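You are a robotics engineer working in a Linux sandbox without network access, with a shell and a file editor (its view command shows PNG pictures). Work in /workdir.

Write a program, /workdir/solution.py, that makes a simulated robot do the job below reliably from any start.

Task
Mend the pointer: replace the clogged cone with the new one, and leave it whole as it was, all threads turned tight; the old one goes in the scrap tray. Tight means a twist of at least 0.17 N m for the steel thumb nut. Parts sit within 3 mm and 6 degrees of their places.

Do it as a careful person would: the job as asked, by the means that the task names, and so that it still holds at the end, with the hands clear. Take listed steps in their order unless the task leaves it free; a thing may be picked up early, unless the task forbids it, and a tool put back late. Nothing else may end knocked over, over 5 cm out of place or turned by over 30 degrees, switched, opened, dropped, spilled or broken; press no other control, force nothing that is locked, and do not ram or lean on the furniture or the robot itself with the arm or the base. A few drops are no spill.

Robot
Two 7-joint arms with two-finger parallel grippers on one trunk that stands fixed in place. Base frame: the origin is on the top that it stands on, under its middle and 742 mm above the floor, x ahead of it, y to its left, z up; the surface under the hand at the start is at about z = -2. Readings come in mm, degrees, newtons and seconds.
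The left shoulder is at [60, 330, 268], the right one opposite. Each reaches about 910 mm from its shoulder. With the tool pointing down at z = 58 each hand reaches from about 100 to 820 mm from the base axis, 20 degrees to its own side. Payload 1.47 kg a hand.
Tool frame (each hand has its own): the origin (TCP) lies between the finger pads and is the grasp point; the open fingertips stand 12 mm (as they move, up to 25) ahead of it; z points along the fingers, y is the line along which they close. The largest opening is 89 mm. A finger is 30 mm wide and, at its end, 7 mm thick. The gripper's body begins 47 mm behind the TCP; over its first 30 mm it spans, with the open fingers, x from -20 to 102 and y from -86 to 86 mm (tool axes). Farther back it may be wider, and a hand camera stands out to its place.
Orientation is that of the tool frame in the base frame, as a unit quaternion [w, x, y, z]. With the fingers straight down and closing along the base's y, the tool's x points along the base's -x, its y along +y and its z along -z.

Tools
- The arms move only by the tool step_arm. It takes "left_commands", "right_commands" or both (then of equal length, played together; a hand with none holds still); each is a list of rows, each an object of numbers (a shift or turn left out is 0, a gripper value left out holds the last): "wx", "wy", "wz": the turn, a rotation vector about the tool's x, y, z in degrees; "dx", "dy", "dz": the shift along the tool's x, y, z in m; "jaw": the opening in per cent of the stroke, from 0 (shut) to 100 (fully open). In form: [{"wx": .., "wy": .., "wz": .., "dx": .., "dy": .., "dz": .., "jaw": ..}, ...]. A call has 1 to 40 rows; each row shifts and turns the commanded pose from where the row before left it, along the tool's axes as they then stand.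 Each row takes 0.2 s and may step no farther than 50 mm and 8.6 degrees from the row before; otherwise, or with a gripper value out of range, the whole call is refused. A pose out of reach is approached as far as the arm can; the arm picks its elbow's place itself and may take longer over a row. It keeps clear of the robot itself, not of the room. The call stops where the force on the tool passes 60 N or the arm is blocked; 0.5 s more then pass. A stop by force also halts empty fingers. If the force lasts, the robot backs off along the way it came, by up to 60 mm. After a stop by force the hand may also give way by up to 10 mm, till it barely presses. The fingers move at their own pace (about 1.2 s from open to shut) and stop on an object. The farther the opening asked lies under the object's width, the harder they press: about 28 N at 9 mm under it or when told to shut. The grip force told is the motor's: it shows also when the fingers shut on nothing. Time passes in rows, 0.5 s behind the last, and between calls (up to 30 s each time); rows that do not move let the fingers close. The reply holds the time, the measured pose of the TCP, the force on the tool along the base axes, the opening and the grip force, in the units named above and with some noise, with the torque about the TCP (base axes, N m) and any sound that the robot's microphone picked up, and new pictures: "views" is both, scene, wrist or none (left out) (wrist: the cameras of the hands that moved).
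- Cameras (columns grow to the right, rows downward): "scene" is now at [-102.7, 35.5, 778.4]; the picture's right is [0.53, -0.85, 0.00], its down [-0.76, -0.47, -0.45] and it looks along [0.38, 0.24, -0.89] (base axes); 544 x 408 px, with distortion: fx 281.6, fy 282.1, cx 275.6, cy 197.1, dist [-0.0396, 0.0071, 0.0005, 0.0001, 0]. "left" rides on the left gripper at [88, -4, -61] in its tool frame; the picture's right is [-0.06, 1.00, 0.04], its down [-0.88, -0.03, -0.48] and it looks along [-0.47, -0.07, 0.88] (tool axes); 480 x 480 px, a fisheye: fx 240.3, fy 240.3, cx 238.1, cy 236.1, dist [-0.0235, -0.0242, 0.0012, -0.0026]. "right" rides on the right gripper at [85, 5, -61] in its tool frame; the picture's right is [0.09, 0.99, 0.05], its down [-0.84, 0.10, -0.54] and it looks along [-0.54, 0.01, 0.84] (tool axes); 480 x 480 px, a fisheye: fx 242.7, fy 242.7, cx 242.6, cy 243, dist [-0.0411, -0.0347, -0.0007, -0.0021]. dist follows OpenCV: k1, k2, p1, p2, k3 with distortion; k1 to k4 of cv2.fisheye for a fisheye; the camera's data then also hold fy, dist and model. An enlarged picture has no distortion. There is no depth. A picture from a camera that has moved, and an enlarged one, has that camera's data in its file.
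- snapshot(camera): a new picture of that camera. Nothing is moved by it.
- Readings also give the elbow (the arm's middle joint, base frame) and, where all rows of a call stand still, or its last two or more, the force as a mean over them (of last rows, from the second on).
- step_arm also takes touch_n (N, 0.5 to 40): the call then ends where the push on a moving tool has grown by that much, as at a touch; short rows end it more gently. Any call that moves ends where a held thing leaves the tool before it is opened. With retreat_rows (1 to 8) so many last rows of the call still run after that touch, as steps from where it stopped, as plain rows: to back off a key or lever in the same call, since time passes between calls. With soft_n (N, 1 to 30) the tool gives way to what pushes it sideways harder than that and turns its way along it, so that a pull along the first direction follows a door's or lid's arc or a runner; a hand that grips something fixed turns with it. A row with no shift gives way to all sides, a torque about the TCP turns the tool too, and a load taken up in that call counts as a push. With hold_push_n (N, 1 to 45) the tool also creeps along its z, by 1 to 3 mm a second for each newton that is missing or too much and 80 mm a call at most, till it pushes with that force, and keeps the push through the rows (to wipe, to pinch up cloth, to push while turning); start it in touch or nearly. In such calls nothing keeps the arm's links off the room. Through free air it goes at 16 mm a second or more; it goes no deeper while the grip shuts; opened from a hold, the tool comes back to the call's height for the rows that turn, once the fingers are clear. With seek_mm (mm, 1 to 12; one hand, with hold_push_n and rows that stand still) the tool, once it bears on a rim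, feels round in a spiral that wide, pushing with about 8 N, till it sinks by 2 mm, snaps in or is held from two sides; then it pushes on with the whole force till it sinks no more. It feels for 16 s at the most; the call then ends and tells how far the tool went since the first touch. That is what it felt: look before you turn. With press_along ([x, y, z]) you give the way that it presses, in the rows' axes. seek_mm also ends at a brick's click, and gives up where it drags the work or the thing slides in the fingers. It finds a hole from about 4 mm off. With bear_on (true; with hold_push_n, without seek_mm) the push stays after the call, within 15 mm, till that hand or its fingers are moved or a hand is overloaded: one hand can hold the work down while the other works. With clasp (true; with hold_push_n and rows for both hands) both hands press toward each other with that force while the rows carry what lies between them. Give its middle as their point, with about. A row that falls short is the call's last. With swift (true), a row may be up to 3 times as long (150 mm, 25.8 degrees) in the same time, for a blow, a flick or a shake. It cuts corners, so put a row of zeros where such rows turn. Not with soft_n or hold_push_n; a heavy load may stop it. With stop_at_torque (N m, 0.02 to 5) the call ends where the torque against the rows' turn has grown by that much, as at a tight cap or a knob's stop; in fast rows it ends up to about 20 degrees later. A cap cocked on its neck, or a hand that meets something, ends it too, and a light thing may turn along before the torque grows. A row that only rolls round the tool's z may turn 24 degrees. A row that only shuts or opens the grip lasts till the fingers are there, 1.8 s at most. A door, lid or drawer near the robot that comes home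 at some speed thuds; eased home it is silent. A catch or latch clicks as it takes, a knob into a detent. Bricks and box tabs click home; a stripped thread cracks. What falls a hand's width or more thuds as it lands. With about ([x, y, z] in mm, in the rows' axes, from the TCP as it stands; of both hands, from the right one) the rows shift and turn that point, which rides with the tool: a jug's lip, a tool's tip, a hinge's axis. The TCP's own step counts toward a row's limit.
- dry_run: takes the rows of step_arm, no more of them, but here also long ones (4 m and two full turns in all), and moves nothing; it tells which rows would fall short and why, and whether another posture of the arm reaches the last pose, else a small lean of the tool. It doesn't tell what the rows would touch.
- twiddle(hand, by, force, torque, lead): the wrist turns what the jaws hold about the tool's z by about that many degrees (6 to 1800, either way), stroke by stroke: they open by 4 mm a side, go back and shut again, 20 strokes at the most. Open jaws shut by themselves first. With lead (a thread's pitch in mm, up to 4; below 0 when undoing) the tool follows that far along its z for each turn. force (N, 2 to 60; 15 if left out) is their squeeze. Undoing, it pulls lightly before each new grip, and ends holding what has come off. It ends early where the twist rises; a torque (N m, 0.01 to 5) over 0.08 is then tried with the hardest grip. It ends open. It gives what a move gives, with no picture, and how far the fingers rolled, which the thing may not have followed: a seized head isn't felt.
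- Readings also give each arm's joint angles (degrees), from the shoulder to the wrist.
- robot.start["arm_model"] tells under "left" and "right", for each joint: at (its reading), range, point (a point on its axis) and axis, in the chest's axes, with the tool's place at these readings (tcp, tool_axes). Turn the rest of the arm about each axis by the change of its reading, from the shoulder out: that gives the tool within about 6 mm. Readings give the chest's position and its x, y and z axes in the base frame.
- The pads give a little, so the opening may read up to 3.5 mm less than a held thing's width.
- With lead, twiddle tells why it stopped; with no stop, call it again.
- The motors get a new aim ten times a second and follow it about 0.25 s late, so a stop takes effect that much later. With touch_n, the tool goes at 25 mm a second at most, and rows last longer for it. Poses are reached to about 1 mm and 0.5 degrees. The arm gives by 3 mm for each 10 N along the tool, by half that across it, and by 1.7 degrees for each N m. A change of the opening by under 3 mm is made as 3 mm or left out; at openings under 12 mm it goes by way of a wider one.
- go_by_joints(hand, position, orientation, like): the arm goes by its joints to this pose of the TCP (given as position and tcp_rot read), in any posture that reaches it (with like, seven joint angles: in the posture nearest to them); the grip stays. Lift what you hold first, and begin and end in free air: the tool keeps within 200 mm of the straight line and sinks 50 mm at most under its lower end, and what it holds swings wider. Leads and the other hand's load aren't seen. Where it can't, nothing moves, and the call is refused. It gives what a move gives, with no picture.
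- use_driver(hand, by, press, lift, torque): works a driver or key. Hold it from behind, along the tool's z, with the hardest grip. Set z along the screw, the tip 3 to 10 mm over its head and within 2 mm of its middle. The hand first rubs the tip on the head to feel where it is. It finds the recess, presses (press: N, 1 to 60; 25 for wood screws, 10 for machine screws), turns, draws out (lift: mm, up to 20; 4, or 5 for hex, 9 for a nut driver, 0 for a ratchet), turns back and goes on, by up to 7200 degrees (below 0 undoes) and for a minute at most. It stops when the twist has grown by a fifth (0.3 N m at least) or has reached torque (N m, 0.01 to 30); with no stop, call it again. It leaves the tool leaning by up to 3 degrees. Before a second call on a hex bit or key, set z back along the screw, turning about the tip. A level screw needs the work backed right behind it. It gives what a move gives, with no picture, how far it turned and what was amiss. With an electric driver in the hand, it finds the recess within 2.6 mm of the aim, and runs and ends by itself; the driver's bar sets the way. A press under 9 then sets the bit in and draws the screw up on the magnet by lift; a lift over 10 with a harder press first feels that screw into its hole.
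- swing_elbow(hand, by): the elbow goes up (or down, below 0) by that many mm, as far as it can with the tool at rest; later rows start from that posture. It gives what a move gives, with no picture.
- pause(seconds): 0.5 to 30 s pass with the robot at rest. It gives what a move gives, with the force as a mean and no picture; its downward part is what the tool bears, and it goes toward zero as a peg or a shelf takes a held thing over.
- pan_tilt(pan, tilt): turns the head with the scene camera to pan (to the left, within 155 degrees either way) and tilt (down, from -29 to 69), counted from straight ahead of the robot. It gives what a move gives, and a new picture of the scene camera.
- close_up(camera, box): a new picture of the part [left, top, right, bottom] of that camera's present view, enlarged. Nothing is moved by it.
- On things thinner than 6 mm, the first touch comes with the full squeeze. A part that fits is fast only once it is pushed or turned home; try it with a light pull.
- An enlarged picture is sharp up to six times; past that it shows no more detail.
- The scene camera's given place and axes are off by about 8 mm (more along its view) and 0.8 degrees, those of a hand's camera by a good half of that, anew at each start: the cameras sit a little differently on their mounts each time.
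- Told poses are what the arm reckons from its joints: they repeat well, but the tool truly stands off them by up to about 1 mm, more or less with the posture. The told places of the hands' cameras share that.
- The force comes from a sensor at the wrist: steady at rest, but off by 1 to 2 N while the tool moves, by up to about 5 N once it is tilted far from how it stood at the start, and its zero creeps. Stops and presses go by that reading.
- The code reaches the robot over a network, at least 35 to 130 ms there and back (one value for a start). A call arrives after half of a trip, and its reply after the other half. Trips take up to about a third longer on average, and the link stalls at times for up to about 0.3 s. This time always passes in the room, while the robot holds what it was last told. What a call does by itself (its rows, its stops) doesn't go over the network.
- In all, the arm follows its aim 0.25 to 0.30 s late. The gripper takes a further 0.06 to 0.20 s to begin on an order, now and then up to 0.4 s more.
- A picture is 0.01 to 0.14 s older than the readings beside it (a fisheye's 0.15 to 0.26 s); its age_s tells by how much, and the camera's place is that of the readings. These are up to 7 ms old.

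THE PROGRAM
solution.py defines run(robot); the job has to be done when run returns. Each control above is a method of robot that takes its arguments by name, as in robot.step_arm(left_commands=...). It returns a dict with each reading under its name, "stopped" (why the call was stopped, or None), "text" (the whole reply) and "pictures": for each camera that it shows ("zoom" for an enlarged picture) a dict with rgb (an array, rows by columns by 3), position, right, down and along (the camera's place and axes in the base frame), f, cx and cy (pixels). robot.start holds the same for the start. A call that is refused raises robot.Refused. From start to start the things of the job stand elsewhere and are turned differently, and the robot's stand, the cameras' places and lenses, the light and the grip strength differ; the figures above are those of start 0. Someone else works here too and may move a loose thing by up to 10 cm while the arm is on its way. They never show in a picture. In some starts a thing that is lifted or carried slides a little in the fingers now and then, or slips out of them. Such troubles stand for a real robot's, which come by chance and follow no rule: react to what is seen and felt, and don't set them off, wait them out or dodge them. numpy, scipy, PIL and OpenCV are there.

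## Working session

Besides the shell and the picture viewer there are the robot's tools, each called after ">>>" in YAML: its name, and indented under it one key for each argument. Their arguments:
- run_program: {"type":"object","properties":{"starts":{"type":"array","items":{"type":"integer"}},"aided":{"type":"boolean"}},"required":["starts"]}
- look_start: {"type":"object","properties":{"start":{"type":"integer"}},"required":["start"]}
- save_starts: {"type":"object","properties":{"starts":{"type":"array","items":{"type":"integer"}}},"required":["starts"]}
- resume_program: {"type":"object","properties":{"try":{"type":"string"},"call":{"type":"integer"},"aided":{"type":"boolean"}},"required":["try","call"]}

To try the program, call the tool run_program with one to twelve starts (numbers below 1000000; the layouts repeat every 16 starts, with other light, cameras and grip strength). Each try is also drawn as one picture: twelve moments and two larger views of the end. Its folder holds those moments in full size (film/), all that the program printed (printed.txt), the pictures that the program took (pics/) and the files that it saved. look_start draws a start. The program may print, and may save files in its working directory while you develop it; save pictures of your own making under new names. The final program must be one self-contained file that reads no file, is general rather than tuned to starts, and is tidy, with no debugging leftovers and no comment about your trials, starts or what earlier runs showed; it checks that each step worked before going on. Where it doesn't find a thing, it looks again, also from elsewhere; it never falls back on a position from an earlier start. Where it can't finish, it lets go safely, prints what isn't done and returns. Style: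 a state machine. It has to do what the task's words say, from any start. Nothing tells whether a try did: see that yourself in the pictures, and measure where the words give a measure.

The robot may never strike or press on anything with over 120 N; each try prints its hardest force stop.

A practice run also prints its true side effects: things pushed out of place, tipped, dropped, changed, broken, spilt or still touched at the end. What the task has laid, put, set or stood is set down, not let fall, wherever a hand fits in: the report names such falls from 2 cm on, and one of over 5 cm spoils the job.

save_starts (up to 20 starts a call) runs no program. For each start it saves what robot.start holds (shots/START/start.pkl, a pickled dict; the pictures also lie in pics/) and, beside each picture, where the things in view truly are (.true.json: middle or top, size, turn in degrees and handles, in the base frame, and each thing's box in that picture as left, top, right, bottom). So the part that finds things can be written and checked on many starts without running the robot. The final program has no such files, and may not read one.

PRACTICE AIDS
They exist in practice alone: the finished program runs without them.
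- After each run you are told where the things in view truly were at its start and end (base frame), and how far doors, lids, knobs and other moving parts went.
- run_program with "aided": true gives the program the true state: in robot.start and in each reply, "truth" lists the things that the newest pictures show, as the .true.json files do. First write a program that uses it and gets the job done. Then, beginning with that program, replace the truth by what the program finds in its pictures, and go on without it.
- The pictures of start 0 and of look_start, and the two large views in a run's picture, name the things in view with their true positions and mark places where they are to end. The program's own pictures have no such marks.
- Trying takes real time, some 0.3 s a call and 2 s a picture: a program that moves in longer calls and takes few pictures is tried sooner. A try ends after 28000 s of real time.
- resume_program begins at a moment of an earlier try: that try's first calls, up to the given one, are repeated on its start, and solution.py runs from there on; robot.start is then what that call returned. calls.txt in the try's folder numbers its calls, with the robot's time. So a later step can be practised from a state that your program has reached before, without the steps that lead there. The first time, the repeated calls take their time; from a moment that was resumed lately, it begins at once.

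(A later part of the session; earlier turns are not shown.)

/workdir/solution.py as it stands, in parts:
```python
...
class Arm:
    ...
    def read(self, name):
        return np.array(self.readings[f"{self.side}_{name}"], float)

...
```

>>> run_program:
  starts: [3206,3207,3208,3209,3210]

```text
start 3206: the program ran to its end; ended at 671 s after 394 calls; force stops 0; side effects: none; picture: runs/076_start3206/film.png
truly, at the start (base frame, mm): new cone middle [252.0, 558.0, 8.0], turned 171.0 degrees; pointer hood middle [357.0, 412.0, 57.0], turned -88.0 degrees; scrap tray top [344.0, 241.0, -3.0], turned -95.0 degrees; leaflet middle [544.0, 355.0, 127.0], turned -88.0 degrees; pointer base middle [357.0, 412.0, 35.0], turned -88.0 degrees; tone block middle [419.0, 0.0, 4.0], turned 19.0 degrees; tone block middle [492.0, -58.0, 4.0], turned -143.0 degrees; tone block middle [375.0, 118.0, 4.0], turned -105.0 degrees; tone scale frame middle [324.0, -80.0, 0.0], turned -90.0 degrees; tone block middle [494.0, -171.0, 4.0], turned -72.0 degrees; tone block middle [297.0, 114.0, 4.0], turned -52.0 degrees; scrap tray middle [344.0, 241.0, 7.0], turned -95.0 degrees; tone block middle [452.0, -276.0, 4.0], turned -101.0 degrees
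truly, at the end (base frame, mm): new cone middle [357.0, 413.0, 36.0], turned 139.0 degrees; clamp collar middle [357.0, 413.0, 58.0], turned -89.0 degrees; steel thumb nut middle [357.0, 413.0, 72.0], turned 114.0 degrees; pointer hood middle [357.0, 413.0, 57.0], turned -90.0 degrees; clogged cone middle [340.0, 244.0, 12.0], turned -121.0 degrees; scrap tray top [344.0, 241.0, -3.0], turned -95.0 degrees; scrap tray middle [344.0, 241.0, 7.0], turned -95.0 degrees; tone block middle [297.0, 114.0, 4.0], turned -52.0 degrees; tone block middle [375.0, 118.0, 4.0], turned -105.0 degrees; pointer base middle [357.0, 413.0, 35.0], turned -89.0 degrees; leaflet middle [544.0, 355.0, 127.0], turned -88.0 degrees; tone block middle [419.0, 0.0, 4.0], turned 19.0 degrees; tone block middle [452.0, -276.0, 4.0], turned -101.0 degrees; tone block middle [494.0, -171.0, 4.0], turned -72.0 degrees; tone block middle [251.0, -312.0, 4.0], turned -3.0 degrees; tone scale frame middle [324.0, -80.0, 0.0], turned -90.0 degrees
FETCH: the new cone is no longer under the hand
FETCH: the new cone is not seen at its place
The nut is tightened with 0.28 N m.
The pointer is mended, and the clogged cone is in the scrap tray.

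start 3207: the program ran to its end; ended at 702 s after 394 calls; force stops 0; side effects: none; picture: runs/076_start3207/film.png
truly, at the start (base frame, mm): new cone middle [168.0, 189.0, 10.0], turned -133.0 degrees; pointer hood middle [304.0, 74.0, 62.0], turned -103.0 degrees; scrap tray top [324.0, 287.0, -2.0], turned 82.0 degrees; leaflet middle [569.0, 84.0, 136.0], turned -94.0 degrees; tone block middle [336.0, -134.0, 6.0], turned -112.0 degrees; scrap tray middle [324.0, 287.0, 7.0], turned 82.0 degrees; pointer base middle [304.0, 74.0, 39.0], turned -103.0 degrees; tone block middle [400.0, -257.0, 6.0], turned 33.0 degrees; tone block middle [244.0, -134.0, 6.0], turned -38.0 degrees; tone block middle [425.0, -387.0, 6.0], turned 172.0 degrees
truly, at the end (base frame, mm): new cone middle [303.0, 75.0, 40.0], turned -129.0 degrees; pointer hood middle [304.0, 74.0, 62.0], turned -103.0 degrees; clogged cone middle [325.0, 285.0, 14.0], turned -65.0 degrees; scrap tray top [324.0, 287.0, -2.0], turned 82.0 degrees; scrap tray middle [324.0, 287.0, 7.0], turned 82.0 degrees; pointer base middle [304.0, 74.0, 39.0], turned -103.0 degrees; tone block middle [400.0, -257.0, 6.0], turned 33.0 degrees; tone block middle [425.0, -387.0, 6.0], turned 172.0 degrees; leaflet middle [569.0, 84.0, 136.0], turned -94.0 degrees; tone block middle [336.0, -134.0, 6.0], turned -112.0 degrees; tone scale frame middle [293.0, -430.0, 2.0], turned -97.0 degrees; tone block middle [244.0, -134.0, 6.0], turned -38.0 degrees; tone block middle [403.0, -481.0, 6.0], turned -63.0 degrees
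The nut is tightened with 0.30 N m.
The pointer is mended, and the clogged cone is in the scrap tray.

start 3208: the program ran to its end; ended at 697 s after 409 calls; force stops 0; side effects: none; picture: runs/076_start3208/film.png
truly, at the start (base frame, mm): new cone middle [165.0, 199.0, 7.0], turned -40.0 degrees; pointer hood middle [260.0, 39.0, 56.0], turned -106.0 degrees; scrap tray top [214.0, -116.0, -4.0], turned -118.0 degrees; leaflet middle [504.0, -16.0, 131.0], turned -93.0 degrees; tone block middle [293.0, -208.0, 3.0], turned -81.0 degrees; scrap tray middle [214.0, -116.0, 6.0], turned -118.0 degrees; pointer base middle [260.0, 39.0, 34.0], turned -106.0 degrees; tone block middle [218.0, -241.0, 3.0], turned -122.0 degrees; tone block middle [393.0, -336.0, 3.0], turned 21.0 degrees
truly, at the end (base frame, mm): new cone middle [263.0, 37.0, 35.0], turned -48.0 degrees; pointer hood middle [263.0, 37.0, 56.0], turned -106.0 degrees; clogged cone middle [215.0, -117.0, 11.0], turned -122.0 degrees; scrap tray top [214.0, -116.0, -4.0], turned -118.0 degrees; scrap tray middle [214.0, -116.0, 6.0], turned -118.0 degrees; pointer base middle [263.0, 37.0, 34.0], turned -107.0 degrees; tone block middle [293.0, -208.0, 3.0], turned -81.0 degrees; tone block middle [218.0, -241.0, 3.0], turned -122.0 degrees; leaflet middle [504.0, -16.0, 131.0], turned -93.0 degrees; tone block middle [393.0, -336.0, 3.0], turned 21.0 degrees; tone block middle [307.0, -446.0, 3.0], turned 155.0 degrees; tone scale frame middle [200.0, -459.0, -1.0], turned -103.0 degrees
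PARK: the left hand was stopped: stopped in row 5 (left hand): the held thing left the tool; the commanded pose is now the measured one
The nut is tightened with 0.26 N m.
The pointer is mended, and the clogged cone is in the scrap tray.

start 3209: the program ran to its end; ended at 623 s after 352 calls; force stops 0; side effects: none; picture: runs/076_start3209/film.png
truly, at the start (base frame, mm): new cone middle [244.0, 569.0, 8.0], turned 101.0 degrees; pointer hood middle [305.0, 377.0, 58.0], turned -72.0 degrees; scrap tray top [301.0, 241.0, -3.0], turned -105.0 degrees; tone block middle [444.0, -34.0, 5.0], turned 9.0 degrees; tone block middle [386.0, 112.0, 5.0], turned -68.0 degrees; tone block middle [486.0, -101.0, 5.0], turned -153.0 degrees; tone block middle [291.0, 110.0, 5.0], turned -51.0 degrees; tone scale frame middle [323.0, -114.0, 1.0], turned -86.0 degrees; leaflet middle [527.0, 439.0, 133.0], turned -96.0 degrees; scrap tray middle [301.0, 241.0, 7.0], turned -105.0 degrees; tone block middle [482.0, -222.0, 5.0], turned -24.0 degrees; pointer base middle [305.0, 377.0, 36.0], turned -72.0 degrees; tone block middle [427.0, -308.0, 5.0], turned -88.0 degrees
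truly, at the end (base frame, mm): new cone middle [307.0, 379.0, 37.0], turned -15.0 degrees; pointer hood middle [307.0, 378.0, 58.0], turned -76.0 degrees; clogged cone middle [301.0, 244.0, 12.0], turned -103.0 degrees; scrap tray top [301.0, 241.0, -3.0], turned -105.0 degrees; scrap tray middle [301.0, 241.0, 7.0], turned -105.0 degrees; pointer base middle [307.0, 378.0, 36.0], turned -73.0 degrees; tone block middle [291.0, 110.0, 5.0], turned -51.0 degrees; tone block middle [386.0, 112.0, 5.0], turned -68.0 degrees; leaflet middle [527.0, 439.0, 133.0], turned -96.0 degrees; tone block middle [427.0, -308.0, 5.0], turned -88.0 degrees; tone block middle [482.0, -222.0, 5.0], turned -24.0 degrees; tone block middle [331.0, -371.0, 5.0], turned -43.0 degrees; tone block middle [444.0, -34.0, 5.0], turned 9.0 degrees; tone scale frame middle [323.0, -114.0, 1.0], turned -86.0 degrees; tone block middle [486.0, -101.0, 5.0], turned -153.0 degrees
The nut is tightened with 0.31 N m.
The pointer is mended, and the clogged cone is in the scrap tray.

start 3210: the program ran to its end; ended at 650 s after 382 calls; force stops 0; side effects: none; picture: runs/076_start3210/film.png
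truly, at the start (base frame, mm): new cone middle [196.0, 532.0, 12.0], turned 161.0 degrees; pointer hood middle [250.0, 393.0, 63.0], turned -77.0 degrees; scrap tray top [282.0, 211.0, 1.0], turned -93.0 degrees; tone block middle [447.0, -29.0, 7.0], turned -27.0 degrees; tone block middle [380.0, 93.0, 7.0], turned -113.0 degrees; tone block middle [366.0, -74.0, 7.0], turned -170.0 degrees; tone block middle [259.0, 102.0, 7.0], turned -110.0 degrees; leaflet middle [528.0, 337.0, 124.0], turned -85.0 degrees; tone scale frame middle [278.0, -134.0, 4.0], turned -89.0 degrees; scrap tray middle [282.0, 211.0, 10.0], turned -93.0 degrees; tone block middle [373.0, -233.0, 7.0], turned -110.0 degrees
truly, at the end (base frame, mm): new cone middle [252.0, 394.0, 41.0], turned 123.0 degrees; clamp collar middle [252.0, 393.0, 64.0], turned -66.0 degrees; steel thumb nut middle [252.0, 394.0, 79.0], turned -6.0 degrees; pointer hood middle [252.0, 394.0, 63.0], turned -77.0 degrees; clogged cone middle [282.0, 213.0, 16.0], turned -122.0 degrees; scrap tray top [282.0, 211.0, 1.0], turned -93.0 degrees; scrap tray middle [282.0, 211.0, 10.0], turned -93.0 degrees; tone block middle [259.0, 102.0, 7.0], turned -110.0 degrees; pointer base middle [252.0, 394.0, 41.0], turned -76.0 degrees; tone block middle [380.0, 93.0, 7.0], turned -113.0 degrees; leaflet middle [528.0, 337.0, 124.0], turned -85.0 degrees; tone block middle [405.0, -302.0, 7.0], turned -94.0 degrees; tone block middle [373.0, -233.0, 7.0], turned -110.0 degrees; tone block middle [447.0, -29.0, 7.0], turned -27.0 degrees; tone block middle [366.0, -74.0, 7.0], turned -170.0 degrees; tone scale frame middle [278.0, -134.0, 4.0], turned -89.0 degrees
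FETCH: the collar is no longer under the hand
FETCH: the collar is not seen at its place
The nut is tightened with 0.30 N m.
The pointer is mended, and the clogged cone is in the scrap tray.
```

View /workdir/runs/076_start3208/film.png

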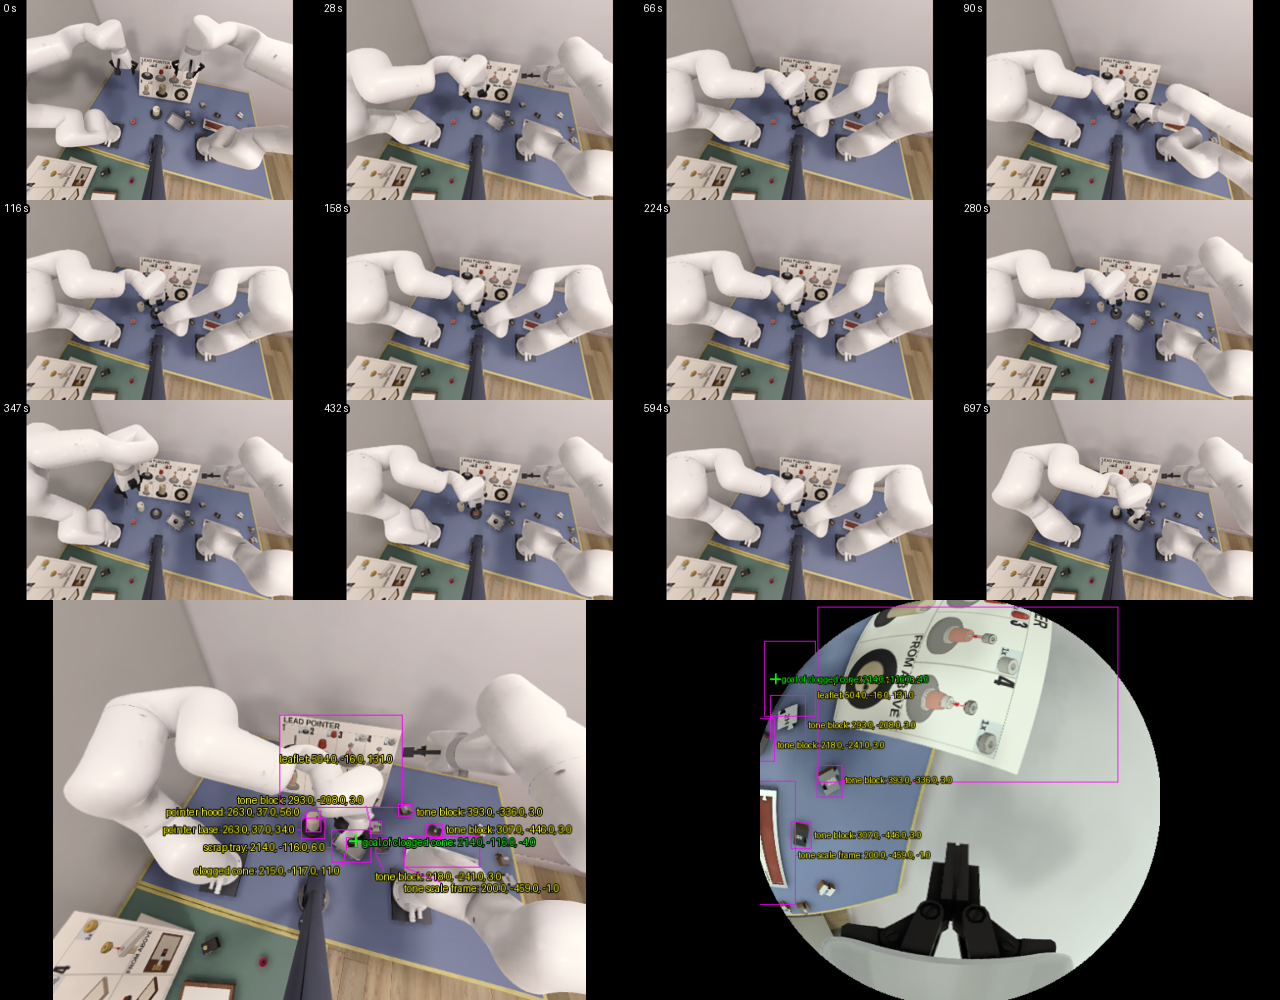

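View /workdir/runs/075_start3204/film.png

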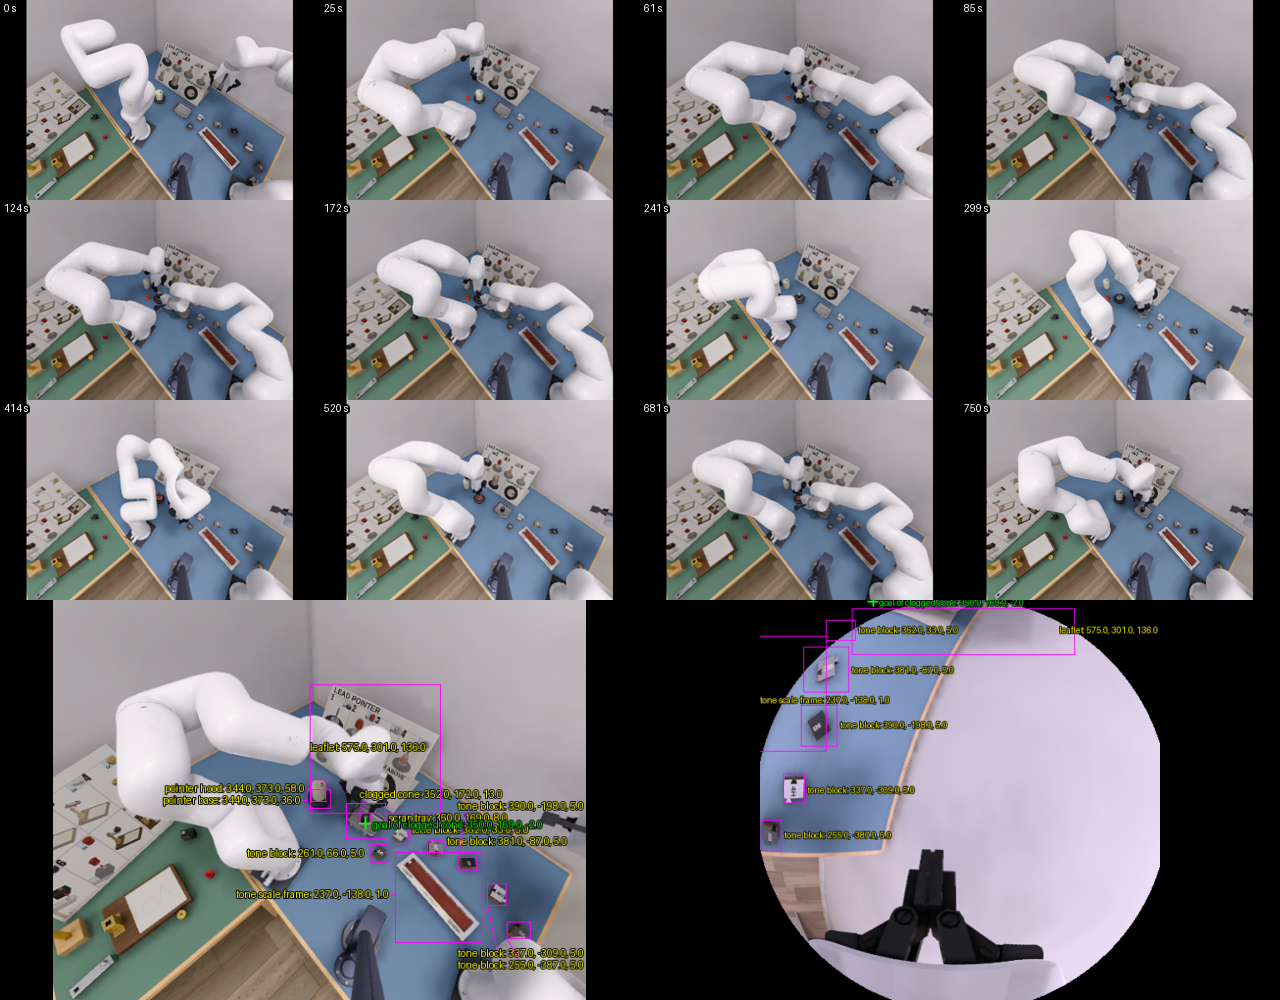

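>>> run_program:
  starts: [3211,3212,3213,3214,3215]

```text
start 3211: the program ran to its end; ended at 702 s after 389 calls; force stops 0; side effects: none; picture: runs/077_start3211/film.png
truly, at the start (base frame, mm): new cone middle [21.0, 185.0, 12.0], turned 45.0 degrees; pointer hood middle [188.0, 185.0, 62.0], turned -76.0 degrees; scrap tray top [212.0, 45.0, 0.0], turned -103.0 degrees; leaflet middle [415.0, 282.0, 134.0], turned -96.0 degrees; tone block middle [313.0, -82.0, 8.0], turned -66.0 degrees; scrap tray middle [212.0, 45.0, 10.0], turned -103.0 degrees; tone block middle [201.0, -92.0, 8.0], turned -134.0 degrees; tone block middle [382.0, -193.0, 8.0], turned -28.0 degrees; pointer base middle [188.0, 185.0, 40.0], turned -76.0 degrees
truly, at the end (base frame, mm): new cone middle [186.0, 186.0, 40.0], turned 165.0 degrees; pointer hood middle [185.0, 187.0, 62.0], turned -78.0 degrees; clogged cone middle [212.0, 42.0, 15.0], turned -70.0 degrees; scrap tray top [212.0, 45.0, 0.0], turned -103.0 degrees; scrap tray middle [212.0, 45.0, 10.0], turned -103.0 degrees; pointer base middle [185.0, 187.0, 40.0], turned -77.0 degrees; tone block middle [201.0, -92.0, 8.0], turned -134.0 degrees; tone block middle [313.0, -82.0, 8.0], turned -66.0 degrees; leaflet middle [415.0, 282.0, 134.0], turned -96.0 degrees; tone block middle [382.0, -193.0, 8.0], turned -28.0 degrees; tone block middle [317.0, -322.0, 8.0], turned 178.0 degrees; tone block middle [313.0, -416.0, 8.0], turned -67.0 degrees; tone scale frame middle [204.0, -297.0, 4.0], turned -87.0 degrees; tone block middle [297.0, -495.0, 8.0], turned -116.0 degrees
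The nut is tightened with 0.32 N m.
The pointer is mended, and the clogged cone is in the scrap tray.

start 3212: the program ran to its end; ended at 663 s after 379 calls; force stops 0; side effects: none; picture: runs/077_start3212/film.png
truly, at the start (base frame, mm): new cone middle [156.0, 497.0, 8.0], turned -17.0 degrees; pointer hood middle [281.0, 449.0, 60.0], turned -64.0 degrees; scrap tray top [292.0, 314.0, -3.0], turned -100.0 degrees; tone block middle [495.0, 84.0, 3.0], turned 46.0 degrees; tone block middle [416.0, -5.0, 3.0], turned -134.0 degrees; tone block middle [381.0, 147.0, 3.0], turned -85.0 degrees; tone scale frame middle [327.0, -26.0, 0.0], turned -81.0 degrees; tone block middle [482.0, -123.0, 3.0], turned -78.0 degrees; tone block middle [269.0, 200.0, 3.0], turned -90.0 degrees; leaflet middle [531.0, 375.0, 128.0], turned -85.0 degrees; scrap tray middle [292.0, 314.0, 6.0], turned -100.0 degrees; tone block middle [419.0, -279.0, 3.0], turned -46.0 degrees; pointer base middle [281.0, 449.0, 37.0], turned -64.0 degrees
truly, at the end (base frame, mm): new cone middle [281.0, 450.0, 37.0], turned -48.0 degrees; pointer hood middle [281.0, 450.0, 60.0], turned -65.0 degrees; clogged cone middle [293.0, 320.0, 12.0], turned -96.0 degrees; scrap tray top [292.0, 314.0, -3.0], turned -100.0 degrees; scrap tray middle [292.0, 314.0, 6.0], turned -100.0 degrees; tone block middle [269.0, 200.0, 3.0], turned -90.0 degrees; pointer base middle [281.0, 450.0, 37.0], turned -64.0 degrees; tone block middle [381.0, 147.0, 3.0], turned -85.0 degrees; leaflet middle [531.0, 375.0, 128.0], turned -85.0 degrees; tone block middle [419.0, -279.0, 3.0], turned -46.0 degrees; tone block middle [325.0, -297.0, 3.0], turned 7.0 degrees; tone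 block middle [495.0, 84.0, 3.0], turned 46.0 degrees; tone block middle [416.0, -5.0, 3.0], turned -134.0 degrees; tone scale frame middle [327.0, -26.0, 0.0], turned -81.0 degrees; tone block middle [482.0, -123.0, 3.0], turned -78.0 degrees
The nut is tightened with 0.31 N m.
The pointer is mended, and the clogged cone is in the scrap tray.

start 3213: the program ran to its end; ended at 611 s after 365 calls; force stops 0; side effects: none; picture: runs/077_start3213/film.png
truly, at the start (base frame, mm): new cone middle [184.0, 437.0, 12.0], turned 109.0 degrees; pointer hood middle [302.0, 324.0, 65.0], turned -101.0 degrees; scrap tray top [273.0, 182.0, 0.0], turned -91.0 degrees; pointer base middle [302.0, 324.0, 41.0], turned -101.0 degrees; leaflet middle [575.0, 415.0, 120.0], turned -88.0 degrees; tone block middle [389.0, 57.0, 7.0], turned -152.0 degrees; tone block middle [282.0, 39.0, 7.0], turned -78.0 degrees; tone block middle [385.0, -65.0, 7.0], turned -9.0 degrees; scrap tray middle [273.0, 182.0, 9.0], turned -91.0 degrees; tone block middle [430.0, -134.0, 7.0], turned -173.0 degrees; tone scale frame middle [269.0, -157.0, 3.0], turned -103.0 degrees
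truly, at the end (base frame, mm): new cone middle [305.0, 327.0, 42.0], turned 83.0 degrees; pointer hood middle [305.0, 327.0, 65.0], turned -100.0 degrees; clogged cone middle [275.0, 181.0, 16.0], turned -138.0 degrees; scrap tray top [273.0, 182.0, 0.0], turned -91.0 degrees; scrap tray middle [273.0, 182.0, 9.0], turned -91.0 degrees; pointer base middle [305.0, 327.0, 41.0], turned -102.0 degrees; tone block middle [282.0, 39.0, 7.0], turned -78.0 degrees; tone block middle [389.0, 57.0, 7.0], turned -152.0 degrees; tone block middle [385.0, -65.0, 7.0], turned -9.0 degrees; tone block middle [386.0, -315.0, 7.0], turned -126.0 degrees; tone block middle [351.0, -398.0, 7.0], turned -98.0 degrees; tone block middle [430.0, -134.0, 7.0], turned -173.0 degrees; tone block middle [248.0, -348.0, 7.0], turned -14.0 degrees; tone scale frame middle [269.0, -157.0, 3.0], turned -103.0 degrees; leaflet middle [575.0, 415.0, 120.0], turned -88.0 degrees
The nut is tightened with 0.33 N m.
The pointer is mended, and the clogged cone is in the scrap tray.

start 3214: the program ran to its end; ended at 676 s after 412 calls; force stops 0; side effects: none; picture: runs/077_start3214/film.png
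truly, at the start (base frame, mm): new cone middle [303.0, 492.0, 8.0], turned -164.0 degrees; pointer hood middle [411.0, 354.0, 61.0], turned -97.0 degrees; scrap tray top [405.0, 180.0, -4.0], turned -86.0 degrees; tone block middle [436.0, 12.0, 4.0], turned -98.0 degrees; tone block middle [309.0, 70.0, 4.0], turned -72.0 degrees; scrap tray middle [405.0, 180.0, 5.0], turned -86.0 degrees; leaflet middle [616.0, 186.0, 133.0], turned -96.0 degrees; tone block middle [451.0, -78.0, 4.0], turned 4.0 degrees; pointer base middle [411.0, 354.0, 38.0], turned -97.0 degrees; tone scale frame middle [301.0, -139.0, 0.0], turned -100.0 degrees; tone block middle [430.0, -168.0, 4.0], turned -174.0 degrees
truly, at the end (base frame, mm): new cone middle [416.0, 355.0, 38.0], turned 166.0 degrees; clamp collar middle [415.0, 355.0, 62.0], turned -99.0 degrees; steel thumb nut middle [415.0, 355.0, 77.0], turned -41.0 degrees; pointer hood middle [415.0, 355.0, 61.0], turned -100.0 degrees; clogged cone middle [406.0, 182.0, 12.0], turned -125.0 degrees; scrap tray top [405.0, 180.0, -4.0], turned -86.0 degrees; scrap tray middle [405.0, 180.0, 5.0], turned -86.0 degrees; tone block middle [309.0, 70.0, 4.0], turned -72.0 degrees; pointer base middle [415.0, 355.0, 38.0], turned -99.0 degrees; tone block middle [436.0, 12.0, 4.0], turned -98.0 degrees; leaflet middle [616.0, 186.0, 133.0], turned -96.0 degrees; tone block middle [451.0, -78.0, 4.0], turned 4.0 degrees; tone block middle [449.0, -264.0, 4.0], turned -53.0 degrees; tone block middle [430.0, -168.0, 4.0], turned -174.0 degrees; tone block middle [383.0, -389.0, 4.0], turned -165.0 degrees; tone block middle [279.0, -357.0, 4.0], turned -78.0 degrees
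FETCH: the nut is no longer under the hand
FETCH: the nut is not seen at its place
The nut is tightened with 0.29 N m.
The pointer is mended, and the clogged cone is in the scrap tray.

start 3215: the program ran to its end; ended at 709 s after 403 calls; force stops 0; side effects: none; picture: runs/077_start3215/film.png
truly, at the start (base frame, mm): new cone middle [217.0, 421.0, 8.0], turned -83.0 degrees; pointer hood middle [326.0, 312.0, 60.0], turned -102.0 degrees; scrap tray top [360.0, 158.0, -4.0], turned -114.0 degrees; leaflet middle [523.0, 423.0, 118.0], turned -92.0 degrees; tone block middle [429.0, 52.0, 3.0], turned -116.0 degrees; scrap tray middle [360.0, 158.0, 6.0], turned -114.0 degrees; tone block middle [291.0, 19.0, 3.0], turned -112.0 degrees; tone block middle [428.0, -31.0, 3.0], turned 6.0 degrees; pointer base middle [326.0, 312.0, 37.0], turned -102.0 degrees; tone block middle [479.0, -147.0, 3.0], turned -130.0 degrees; tone scale frame middle [345.0, -174.0, -1.0], turned -90.0 degrees
truly, at the end (base frame, mm): new cone middle [328.0, 313.0, 37.0], turned -117.0 degrees; pointer hood middle [327.0, 313.0, 60.0], turned -104.0 degrees; clogged cone middle [361.0, 157.0, 12.0], turned -128.0 degrees; scrap tray top [360.0, 158.0, -4.0], turned -114.0 degrees; scrap tray middle [360.0, 158.0, 6.0], turned -114.0 degrees; pointer base middle [327.0, 313.0, 37.0], turned -102.0 degrees; tone block middle [291.0, 19.0, 3.0], turned -112.0 degrees; tone block middle [429.0, 52.0, 3.0], turned -116.0 degrees; tone block middle [428.0, -31.0, 3.0], turned 6.0 degrees; leaflet middle [523.0, 423.0, 118.0], turned -92.0 degrees; tone block middle [441.0, -243.0, 3.0], turned -107.0 degrees; tone block middle [442.0, -376.0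, 3.0], turned -73.0 degrees; tone scale frame middle [345.0, -174.0, -1.0], turned -90.0 degrees; tone block middle [352.0, -384.0, 3.0], turned -25.0 degrees; tone block middle [479.0, -147.0, 3.0], turned -130.0 degrees
The nut is tightened with 0.27 N m.
PRESS_HOOD: the hood stands 1.2 mm above its seat
The pointer is mended, and the clogged cone is in the scrap tray.
```

```bash
cd /workdir && md5sum solution.py && python3 -c "import ast;ast.parse(open('solution.py').read());print('parses')" && grep -nE "open\(|DEBUG|imwrite|\.save\(|truth|pickle|np\.load" solution.py; for d in runs/07[567]_*; do echo "== $d"; cat $d/printed.txt; done; echo; tail -32 runs/077_start3215/calls.txt | cut -c1-260; grep -n "above its seat" -B32 -A8 solution.py
```

```text
858e9fab1f6952411342970bdb72a5f3  solution.py
parses
== runs/075_start3200
The nut is tightened with 0.28 N m.
The pointer is mended, and the clogged cone is in the scrap tray.
== runs/075_start3201
The nut is tightened with 0.33 N m.
The pointer is mended, and the clogged cone is in the scrap tray.
== runs/075_start3202
The nut is tightened with 0.34 N m.
The pointer is mended, and the clogged cone is in the scrap tray.
== runs/075_start3203
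PARK: the left hand was stopped: stopped in row 14 (left hand): the held thing left the tool; the commanded pose is now the measured one
The nut is tightened with 0.42 N m.
The pointer is mended, and the clogged cone is in the scrap tray.
== runs/075_start3204
SET_ON: the left hand was stopped: stopped in row 5 (left hand): the held thing left the tool; the commanded pose is now the measured one
FETCH: the collar is no longer under the hand
FETCH: the collar is not seen at its place
The nut is tightened with 0.36 N m.
The pointer is mended, and the clogged cone is in the scrap tray.
== runs/075_start3205
The nut is tightened with 0.30 N m.
The pointer is mended, and the clogged cone is in the scrap tray.
== runs/076_start3206
FETCH: the new cone is no longer under the hand
FETCH: the new cone is not seen at its place
The nut is tightened with 0.28 N m.
The pointer is mended, and the clogged cone is in the scrap tray.
== runs/076_start3207
The nut is tightened with 0.30 N m.
The pointer is mended, and the clogged cone is in the scrap tray.
== runs/076_start3208
PARK: the left hand was stopped: stopped in row 5 (left hand): the held thing left the tool; the commanded pose is now the measured one
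The nut is tightened with 0.26 N m.
The pointer is mended, and the clogged cone is in the scrap tray.
== runs/076_start3209
The nut is tightened with 0.31 N m.
The pointer is mended, and the clogged cone is in the scrap tray.
== runs/076_start3210
FETCH: the collar is no longer under the hand
FETCH: the collar is not seen at its place
The nut is tightened with 0.30 N m.
The pointer is mended, and the clogged cone is in the scrap tray.
== runs/077_start3211
The nut is tightened with 0.32 N m.
The pointer is mended, and the clogged cone is in the scrap tray.
== runs/077_start3212
The nut is tightened with 0.31 N m.
The pointer is mended, and the clogged cone is in the scrap tray.
== runs/077_start3213
The nut is tightened with 0.33 N m.
The pointer is mended, and the clogged cone is in the scrap tray.
== runs/077_start3214
FETCH: the nut is no longer under the hand
FETCH: the nut is not seen at its place
The nut is tightened with 0.29 N m.
The pointer is mended, and the clogged cone is in the scrap tray.
== runs/077_start3215
The nut is tightened with 0.27 N m.
PRESS_HOOD: the hood stands 1.2 mm above its seat
The pointer is mended, and the clogged cone is in the scrap tray.

372 661.3 s close_up
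373 662.4 s step_arm
374 667.6 s step_arm
375 668.4 s step_arm
376 669.2 s step_arm
377 670.0 s step_arm
378 670.8 s step_arm
379 671.6 s step_arm
380 672.4 s step_arm
381 673.1 s step_arm
382 674.1 s step_arm
383 675.2 s step_arm
384 676.2 s step_arm
385 677.2 s step_arm
386 678.9 s step_arm
387 680.1 s step_arm
388 682.9 s step_arm
389 684.1 s go_by_joints
390 688.8 s go_by_joints
391 691.2 s step_arm
392 692.4 s step_arm
393 692.5 s close_up
394 695.1 s step_arm
395 695.9 s go_by_joints
396 700.5 s go_by_joints
397 702.5 s step_arm
398 703.7 s step_arm
399 703.8 s close_up
400 705.6 s step_arm
401 705.7 s close_up
402 708.9 s step_arm
403 708.9 s close_up
1271-            return
1272-        arm, back = self.arm, -heading(self.toward)
1273-        if self.bearing:
1274-            self.bearing = False
1275-            arm.move(arm.aim - 35 * self.way, step=5)
1276-        arm.resync()
1277-        with suppress(OutOfReach):
1278-            arm.play_freely(arm.rows_to(at_height(arm.aim + 30 * back, max(arm.aim[2], 150)), step=20)
1279-                            + arm.rows_to(*self.stage))
1280-        self.rest()
1281-        self.stage = None
1282-
1283-
1284-# ---------------------------------------------------------------- the job
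1285-
1286-State = Enum("State", "SURVEY MEASURE PLAN MAKE_ROOM PULL_HOOD UNDO_NUT LIFT_OFF PARK SCRAP FETCH "
1287-                      "SET_ON TIGHTEN PRESS_HOOD SLIDE_BACK CHECK RECOVER FIND PICK_UP STAND_UP "
1288-                      "GIVE_UP DONE")
1289-
1290-
1291-class Job:
1292-    """The state machine: each state's method does a step, checks it, and names the next state."""
1293-
1294-    WORN, MENDED = [OLD, COLLAR, NUT, HOOD], [NEW, COLLAR, NUT, HOOD]
1295-    TIGHT, TWIST = 0.17, 0.22       # N m: what is asked of the nut, and what is aimed at
1296-    FIRM, STEADY = 30.0, 21.0       # the push on the base against the hood's snap, and the nut's twist
1297-    LEANS = -12.0, 66.0     # of the hand, as it takes a fallen part and as it stands it up
1298-
1299-    def __init__(self, robot):
1300-        self.bench = Bench(robot)
1301-        self.hand, self.holder, self.eye = self.bench.hand, self.bench.holder, self.bench.eye
1302-        self.stack = list(self.WORN)        # the parts on the base
1303:        self.slack = 0.0        # how far the nut stands above its seat
1304-        self.measured = self.undone = self.scrapped = self.tight = self.pressed = False
1305-        self.gripped = 0.0      # the width on which the fingers last shut
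1306-        self.cramped = False        # the arm's joints have drifted toward their ends
1307-        self.tipped = False     # tipping the part in the hand has been tried
1308-        self.home = self.tube = self.hood_yaw = None
1309-        self.visits, self.troubles = Counter(), Counter()
1310-
1311-    def run(self):
--
1691-        else:
1692-            raise Trouble("the nut does not come to its seat")
1693-        self.slack, twists = 0.0, []
1694-        hand.play_freely(self.regrip_rows(first))
1695-        for yaw in np.arange(first, last, -3.0)[:18]:
1696-            hand.play_freely(self.turn_rows(yaw - 3))
1697-            twists.append(hand.read("torque")[2])
1698-            if len(twists) > 4 and min(twists[-4:]) > self.TWIST:
1699-                break
1700-        self.holder.withdraw()
1701-        self.let_go()
1702-        self.tube -= 1.5        # the base creeps round a little with the nut
1703-        twist = np.convolve(twists, np.ones(4) / 4).max()       # single readings scatter widely
1704-        if twist < self.TIGHT + 0.02:
1705-            raise Trouble(f"the nut takes only {twist:.2f} N m")
1706-        print(f"The nut is tightened with {twist:.2f} N m.")
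1707-        self.tight = True
1708-        return State.PLAN
1709-
1710-    def press_hood(self):
1711-        hand = self.hand
1712-        self.touch_hood()
1713-        turn = wrap(self.bench.tube_bearing(self.pointer) - self.tube)
1714-        if abs(turn) > 7 and self.visits[State.PRESS_HOOD] < 3:
1715-            return State.PULL_HOOD
1716-        tare, start = hand.force, hand.position
1717-        firm = hand.press(48, tare, until=lambda: hand.heard("snap"))
1718-        hand.play(hand.rows_to(start + 3 * UP, step=4))
1719-        hand.move(start + 3 * UP, opening=22)
1720-        hand.feel_to(start - 8 * UP, 1.2, 3)
1721-        gap = hand.position[2] - tip_lead(hand.width) - self.pointer.top[2]
1722-        if gap > (2.0 if firm else 0.5):
1723:            raise Trouble(f"the hood stands {gap:.1f} mm above its seat")
1724-        self.pressed = True
1725-        return State.PLAN
1726-
1727-    def slide_back(self):
1728-        self.slide_pointer(self.home)
1729-        self.home = None
1730-        return State.PLAN
1731-
```

View /workdir/runs/077_start3215/film.png

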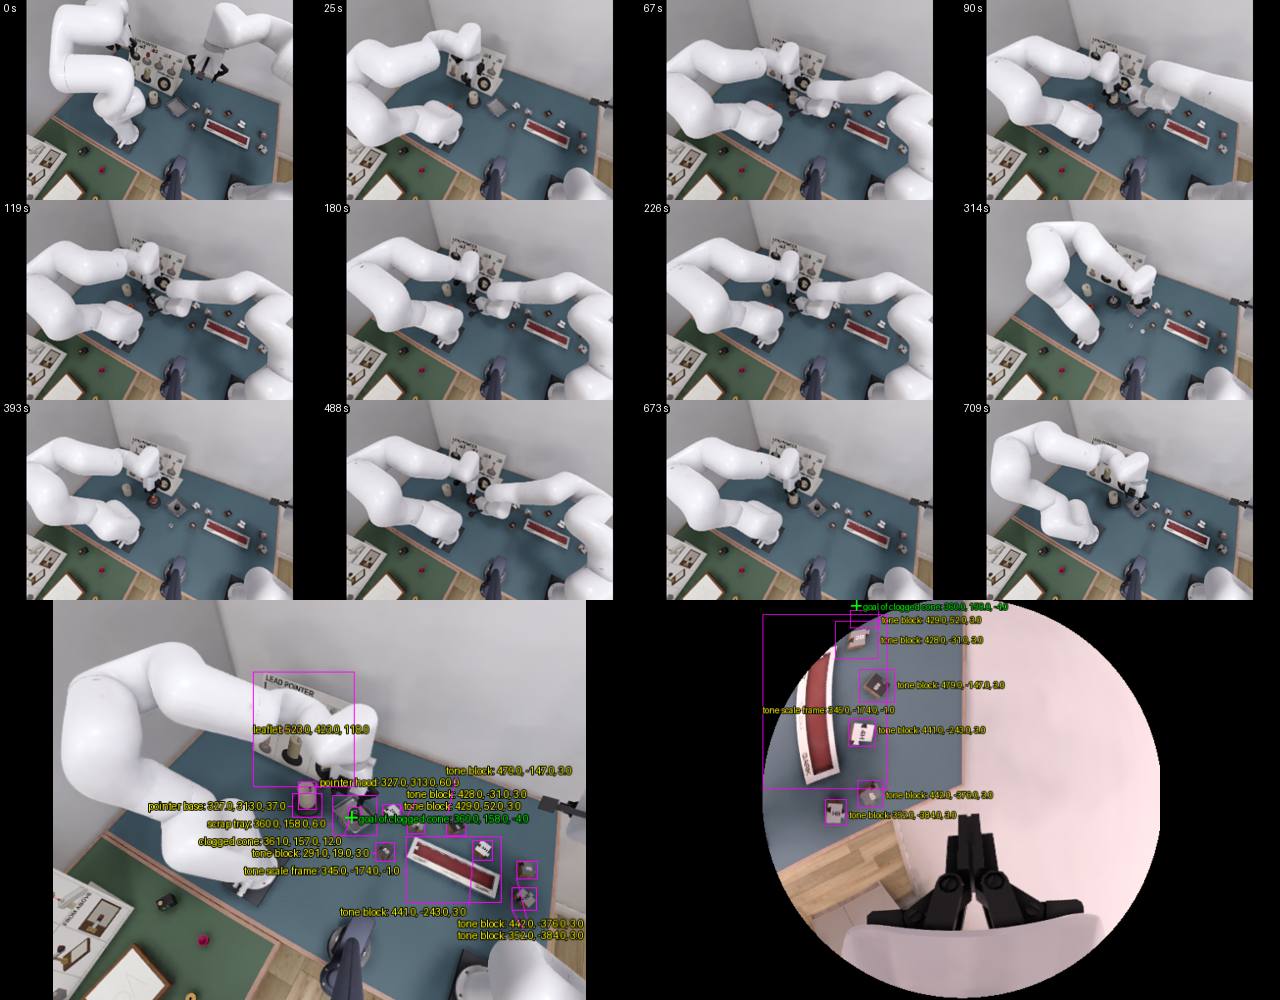

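```bash
cd /workdir && sed -n 335,390p runs/077_start3215/calls.txt | cut -c1-200 | paste - - - ; grep -n "def press(" -A24 solution.py; grep -n "def touch_hood" -A22 solution.py; grep -n "def heard" -A6 solution.py; ls runs/077_start3215
```

```text
335 611.3 s step_arm	336 613.7 s step_arm	337 615.3 s step_arm
338 615.4 s close_up	339 619.8 s step_arm	340 619.9 s close_up
341 620.0 s close_up	342 620.1 s close_up	343 620.2 s close_up
344 621.6 s step_arm	345 623.6 s step_arm	346 624.6 s step_arm
347 625.6 s step_arm	348 626.6 s step_arm	349 628.4 s step_arm
350 636.0 s step_arm	351 636.1 s close_up	352 637.5 s step_arm
353 639.1 s step_arm	354 640.3 s step_arm	355 640.4 s close_up
356 641.5 s step_arm	357 646.7 s step_arm	358 647.5 s step_arm
359 648.3 s step_arm	360 649.1 s step_arm	361 649.9 s step_arm
362 651.4 s step_arm	363 652.5 s step_arm	364 653.2 s step_arm
365 654.2 s step_arm	366 655.8 s step_arm	367 656.8 s step_arm
368 658.0 s step_arm	369 659.2 s step_arm	370 660.2 s step_arm
371 661.2 s step_arm	372 661.3 s close_up	373 662.4 s step_arm
374 667.6 s step_arm	375 668.4 s step_arm	376 669.2 s step_arm
377 670.0 s step_arm	378 670.8 s step_arm	379 671.6 s step_arm
380 672.4 s step_arm	381 673.1 s step_arm	382 674.1 s step_arm
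383 675.2 s step_arm	384 676.2 s step_arm	385 677.2 s step_arm
386 678.9 s step_arm	387 680.1 s step_arm	388 682.9 s step_arm
389 684.1 s go_by_joints	390 688.8 s go_by_joints	
270:    def press(self, force, tare, until=lambda: False):
271-        """Builds up a downward push (below 0, a pull) free of side force; tells if it got there."""
272-        for _ in range(8 + int(abs(force) / 4)):
273-            miss = self.force - tare - force * UP
274-            if until() or np.abs(miss).max() < 2.5:
275-                return True
276-            if self.play(self.rows_to(self.aim + np.clip(miss * (0.15, 0.15, 0.3), -2, 2))):
277-                return until()
278-        return False
279-
280-    def path(self, p, yaw, step=30.0):
281-        """Poses that take the downward tool to a place and yaw: straight, but round the arm's foot."""
282-        start, roll = self.aim, self.roll()
283-        twist = self.roll(p, yaw) - roll
284-        nearest = min(self.polar(start)[0], self.polar(p)[0], 250)
285-        swing = wrap(self.polar(p)[1] - self.polar(start)[1])
286-        count = int(np.ceil(max(np.linalg.norm(p - start) / step, abs(swing + twist) / 7, 1)))
287-        poses = []
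288-        for share in np.arange(1, count) / count:
289-            point = start + share * (p - start)
290-            reach, bearing = self.polar(point)
291-            reach = max(reach, nearest, np.interp(roll + share * twist, self.ROLLS, self.REACHES))
292-            poses.append((self.foot + reach * heading(bearing) + point[2] * UP,
293-                          downward(bearing + roll + share * twist)))
294-        return poses + [(p, downward(yaw))]
1447:    def touch_hood(self):
1448-        """Sets the fingertips on the hood, either side of its tube; returns the height of its top."""
1449-        bench, hand = self.bench, self.hand
1450-        top = bench.visit(BASE, 120, 22, self.tube).top
1451-        tube = bench.tube_bearing(self.pointer)
1452-        yaw = hand.yaw + wrap(2 * (tube - hand.yaw)) / 2
1453-        hand.move(top + 55 * UP, downward(yaw), 15)
1454-        if not hand.feel_to(top + 5 * UP, 1.4, 3):
1455-            raise Trouble("the hood's top is not felt where it is seen")
1456-        return hand.position[2] - tip_lead(hand.width)
1457-
1458-    def slide_pointer(self, place):
1459-        """Slides the closed pointer by its hood, taken as low as can be so that it does not tip."""
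1460-        bench, hand, start = self.bench, self.hand, self.pointer.place
1461-        reach, bearing = hand.polar(start)
1462-        post = hand.foot + max(reach, bench.ROOMY) * heading(bearing)
1463-        bench.travel(post, bench.best_yaw(post + 70 * UP, Arm.STROKE, BASE, bearing - 140), Arm.STROKE)
1464-        above, beside = (hand.aim, hand.aim_axes), start - 13 * heading(hand.yaw)
1465-        hand.move(beside + 150 * UP, hand.aim_axes @ turned((0, -18, 0)), 20)
1466-        hand.feel_to(beside + 85 * UP, 5) or hand.feel_to(beside + 30 * UP, 2)
1467-        if hand.aim[2] > start[2] + 84:
1468-            raise Trouble("the fingers met something on their way round the hood")
1469-        hand.move(hand.aim + 4 * UP)
174:    def heard(self, sound):
175-        return any(line.startswith("heard") and sound in line
176-                   for line in self.readings["text"].splitlines())
177-
178-    def polar(self, p):
179-        return apart(p, self.foot), azimuth(p - self.foot)
180-
calls.txt
film
film.png
pics
printed.txt
solution.py
```

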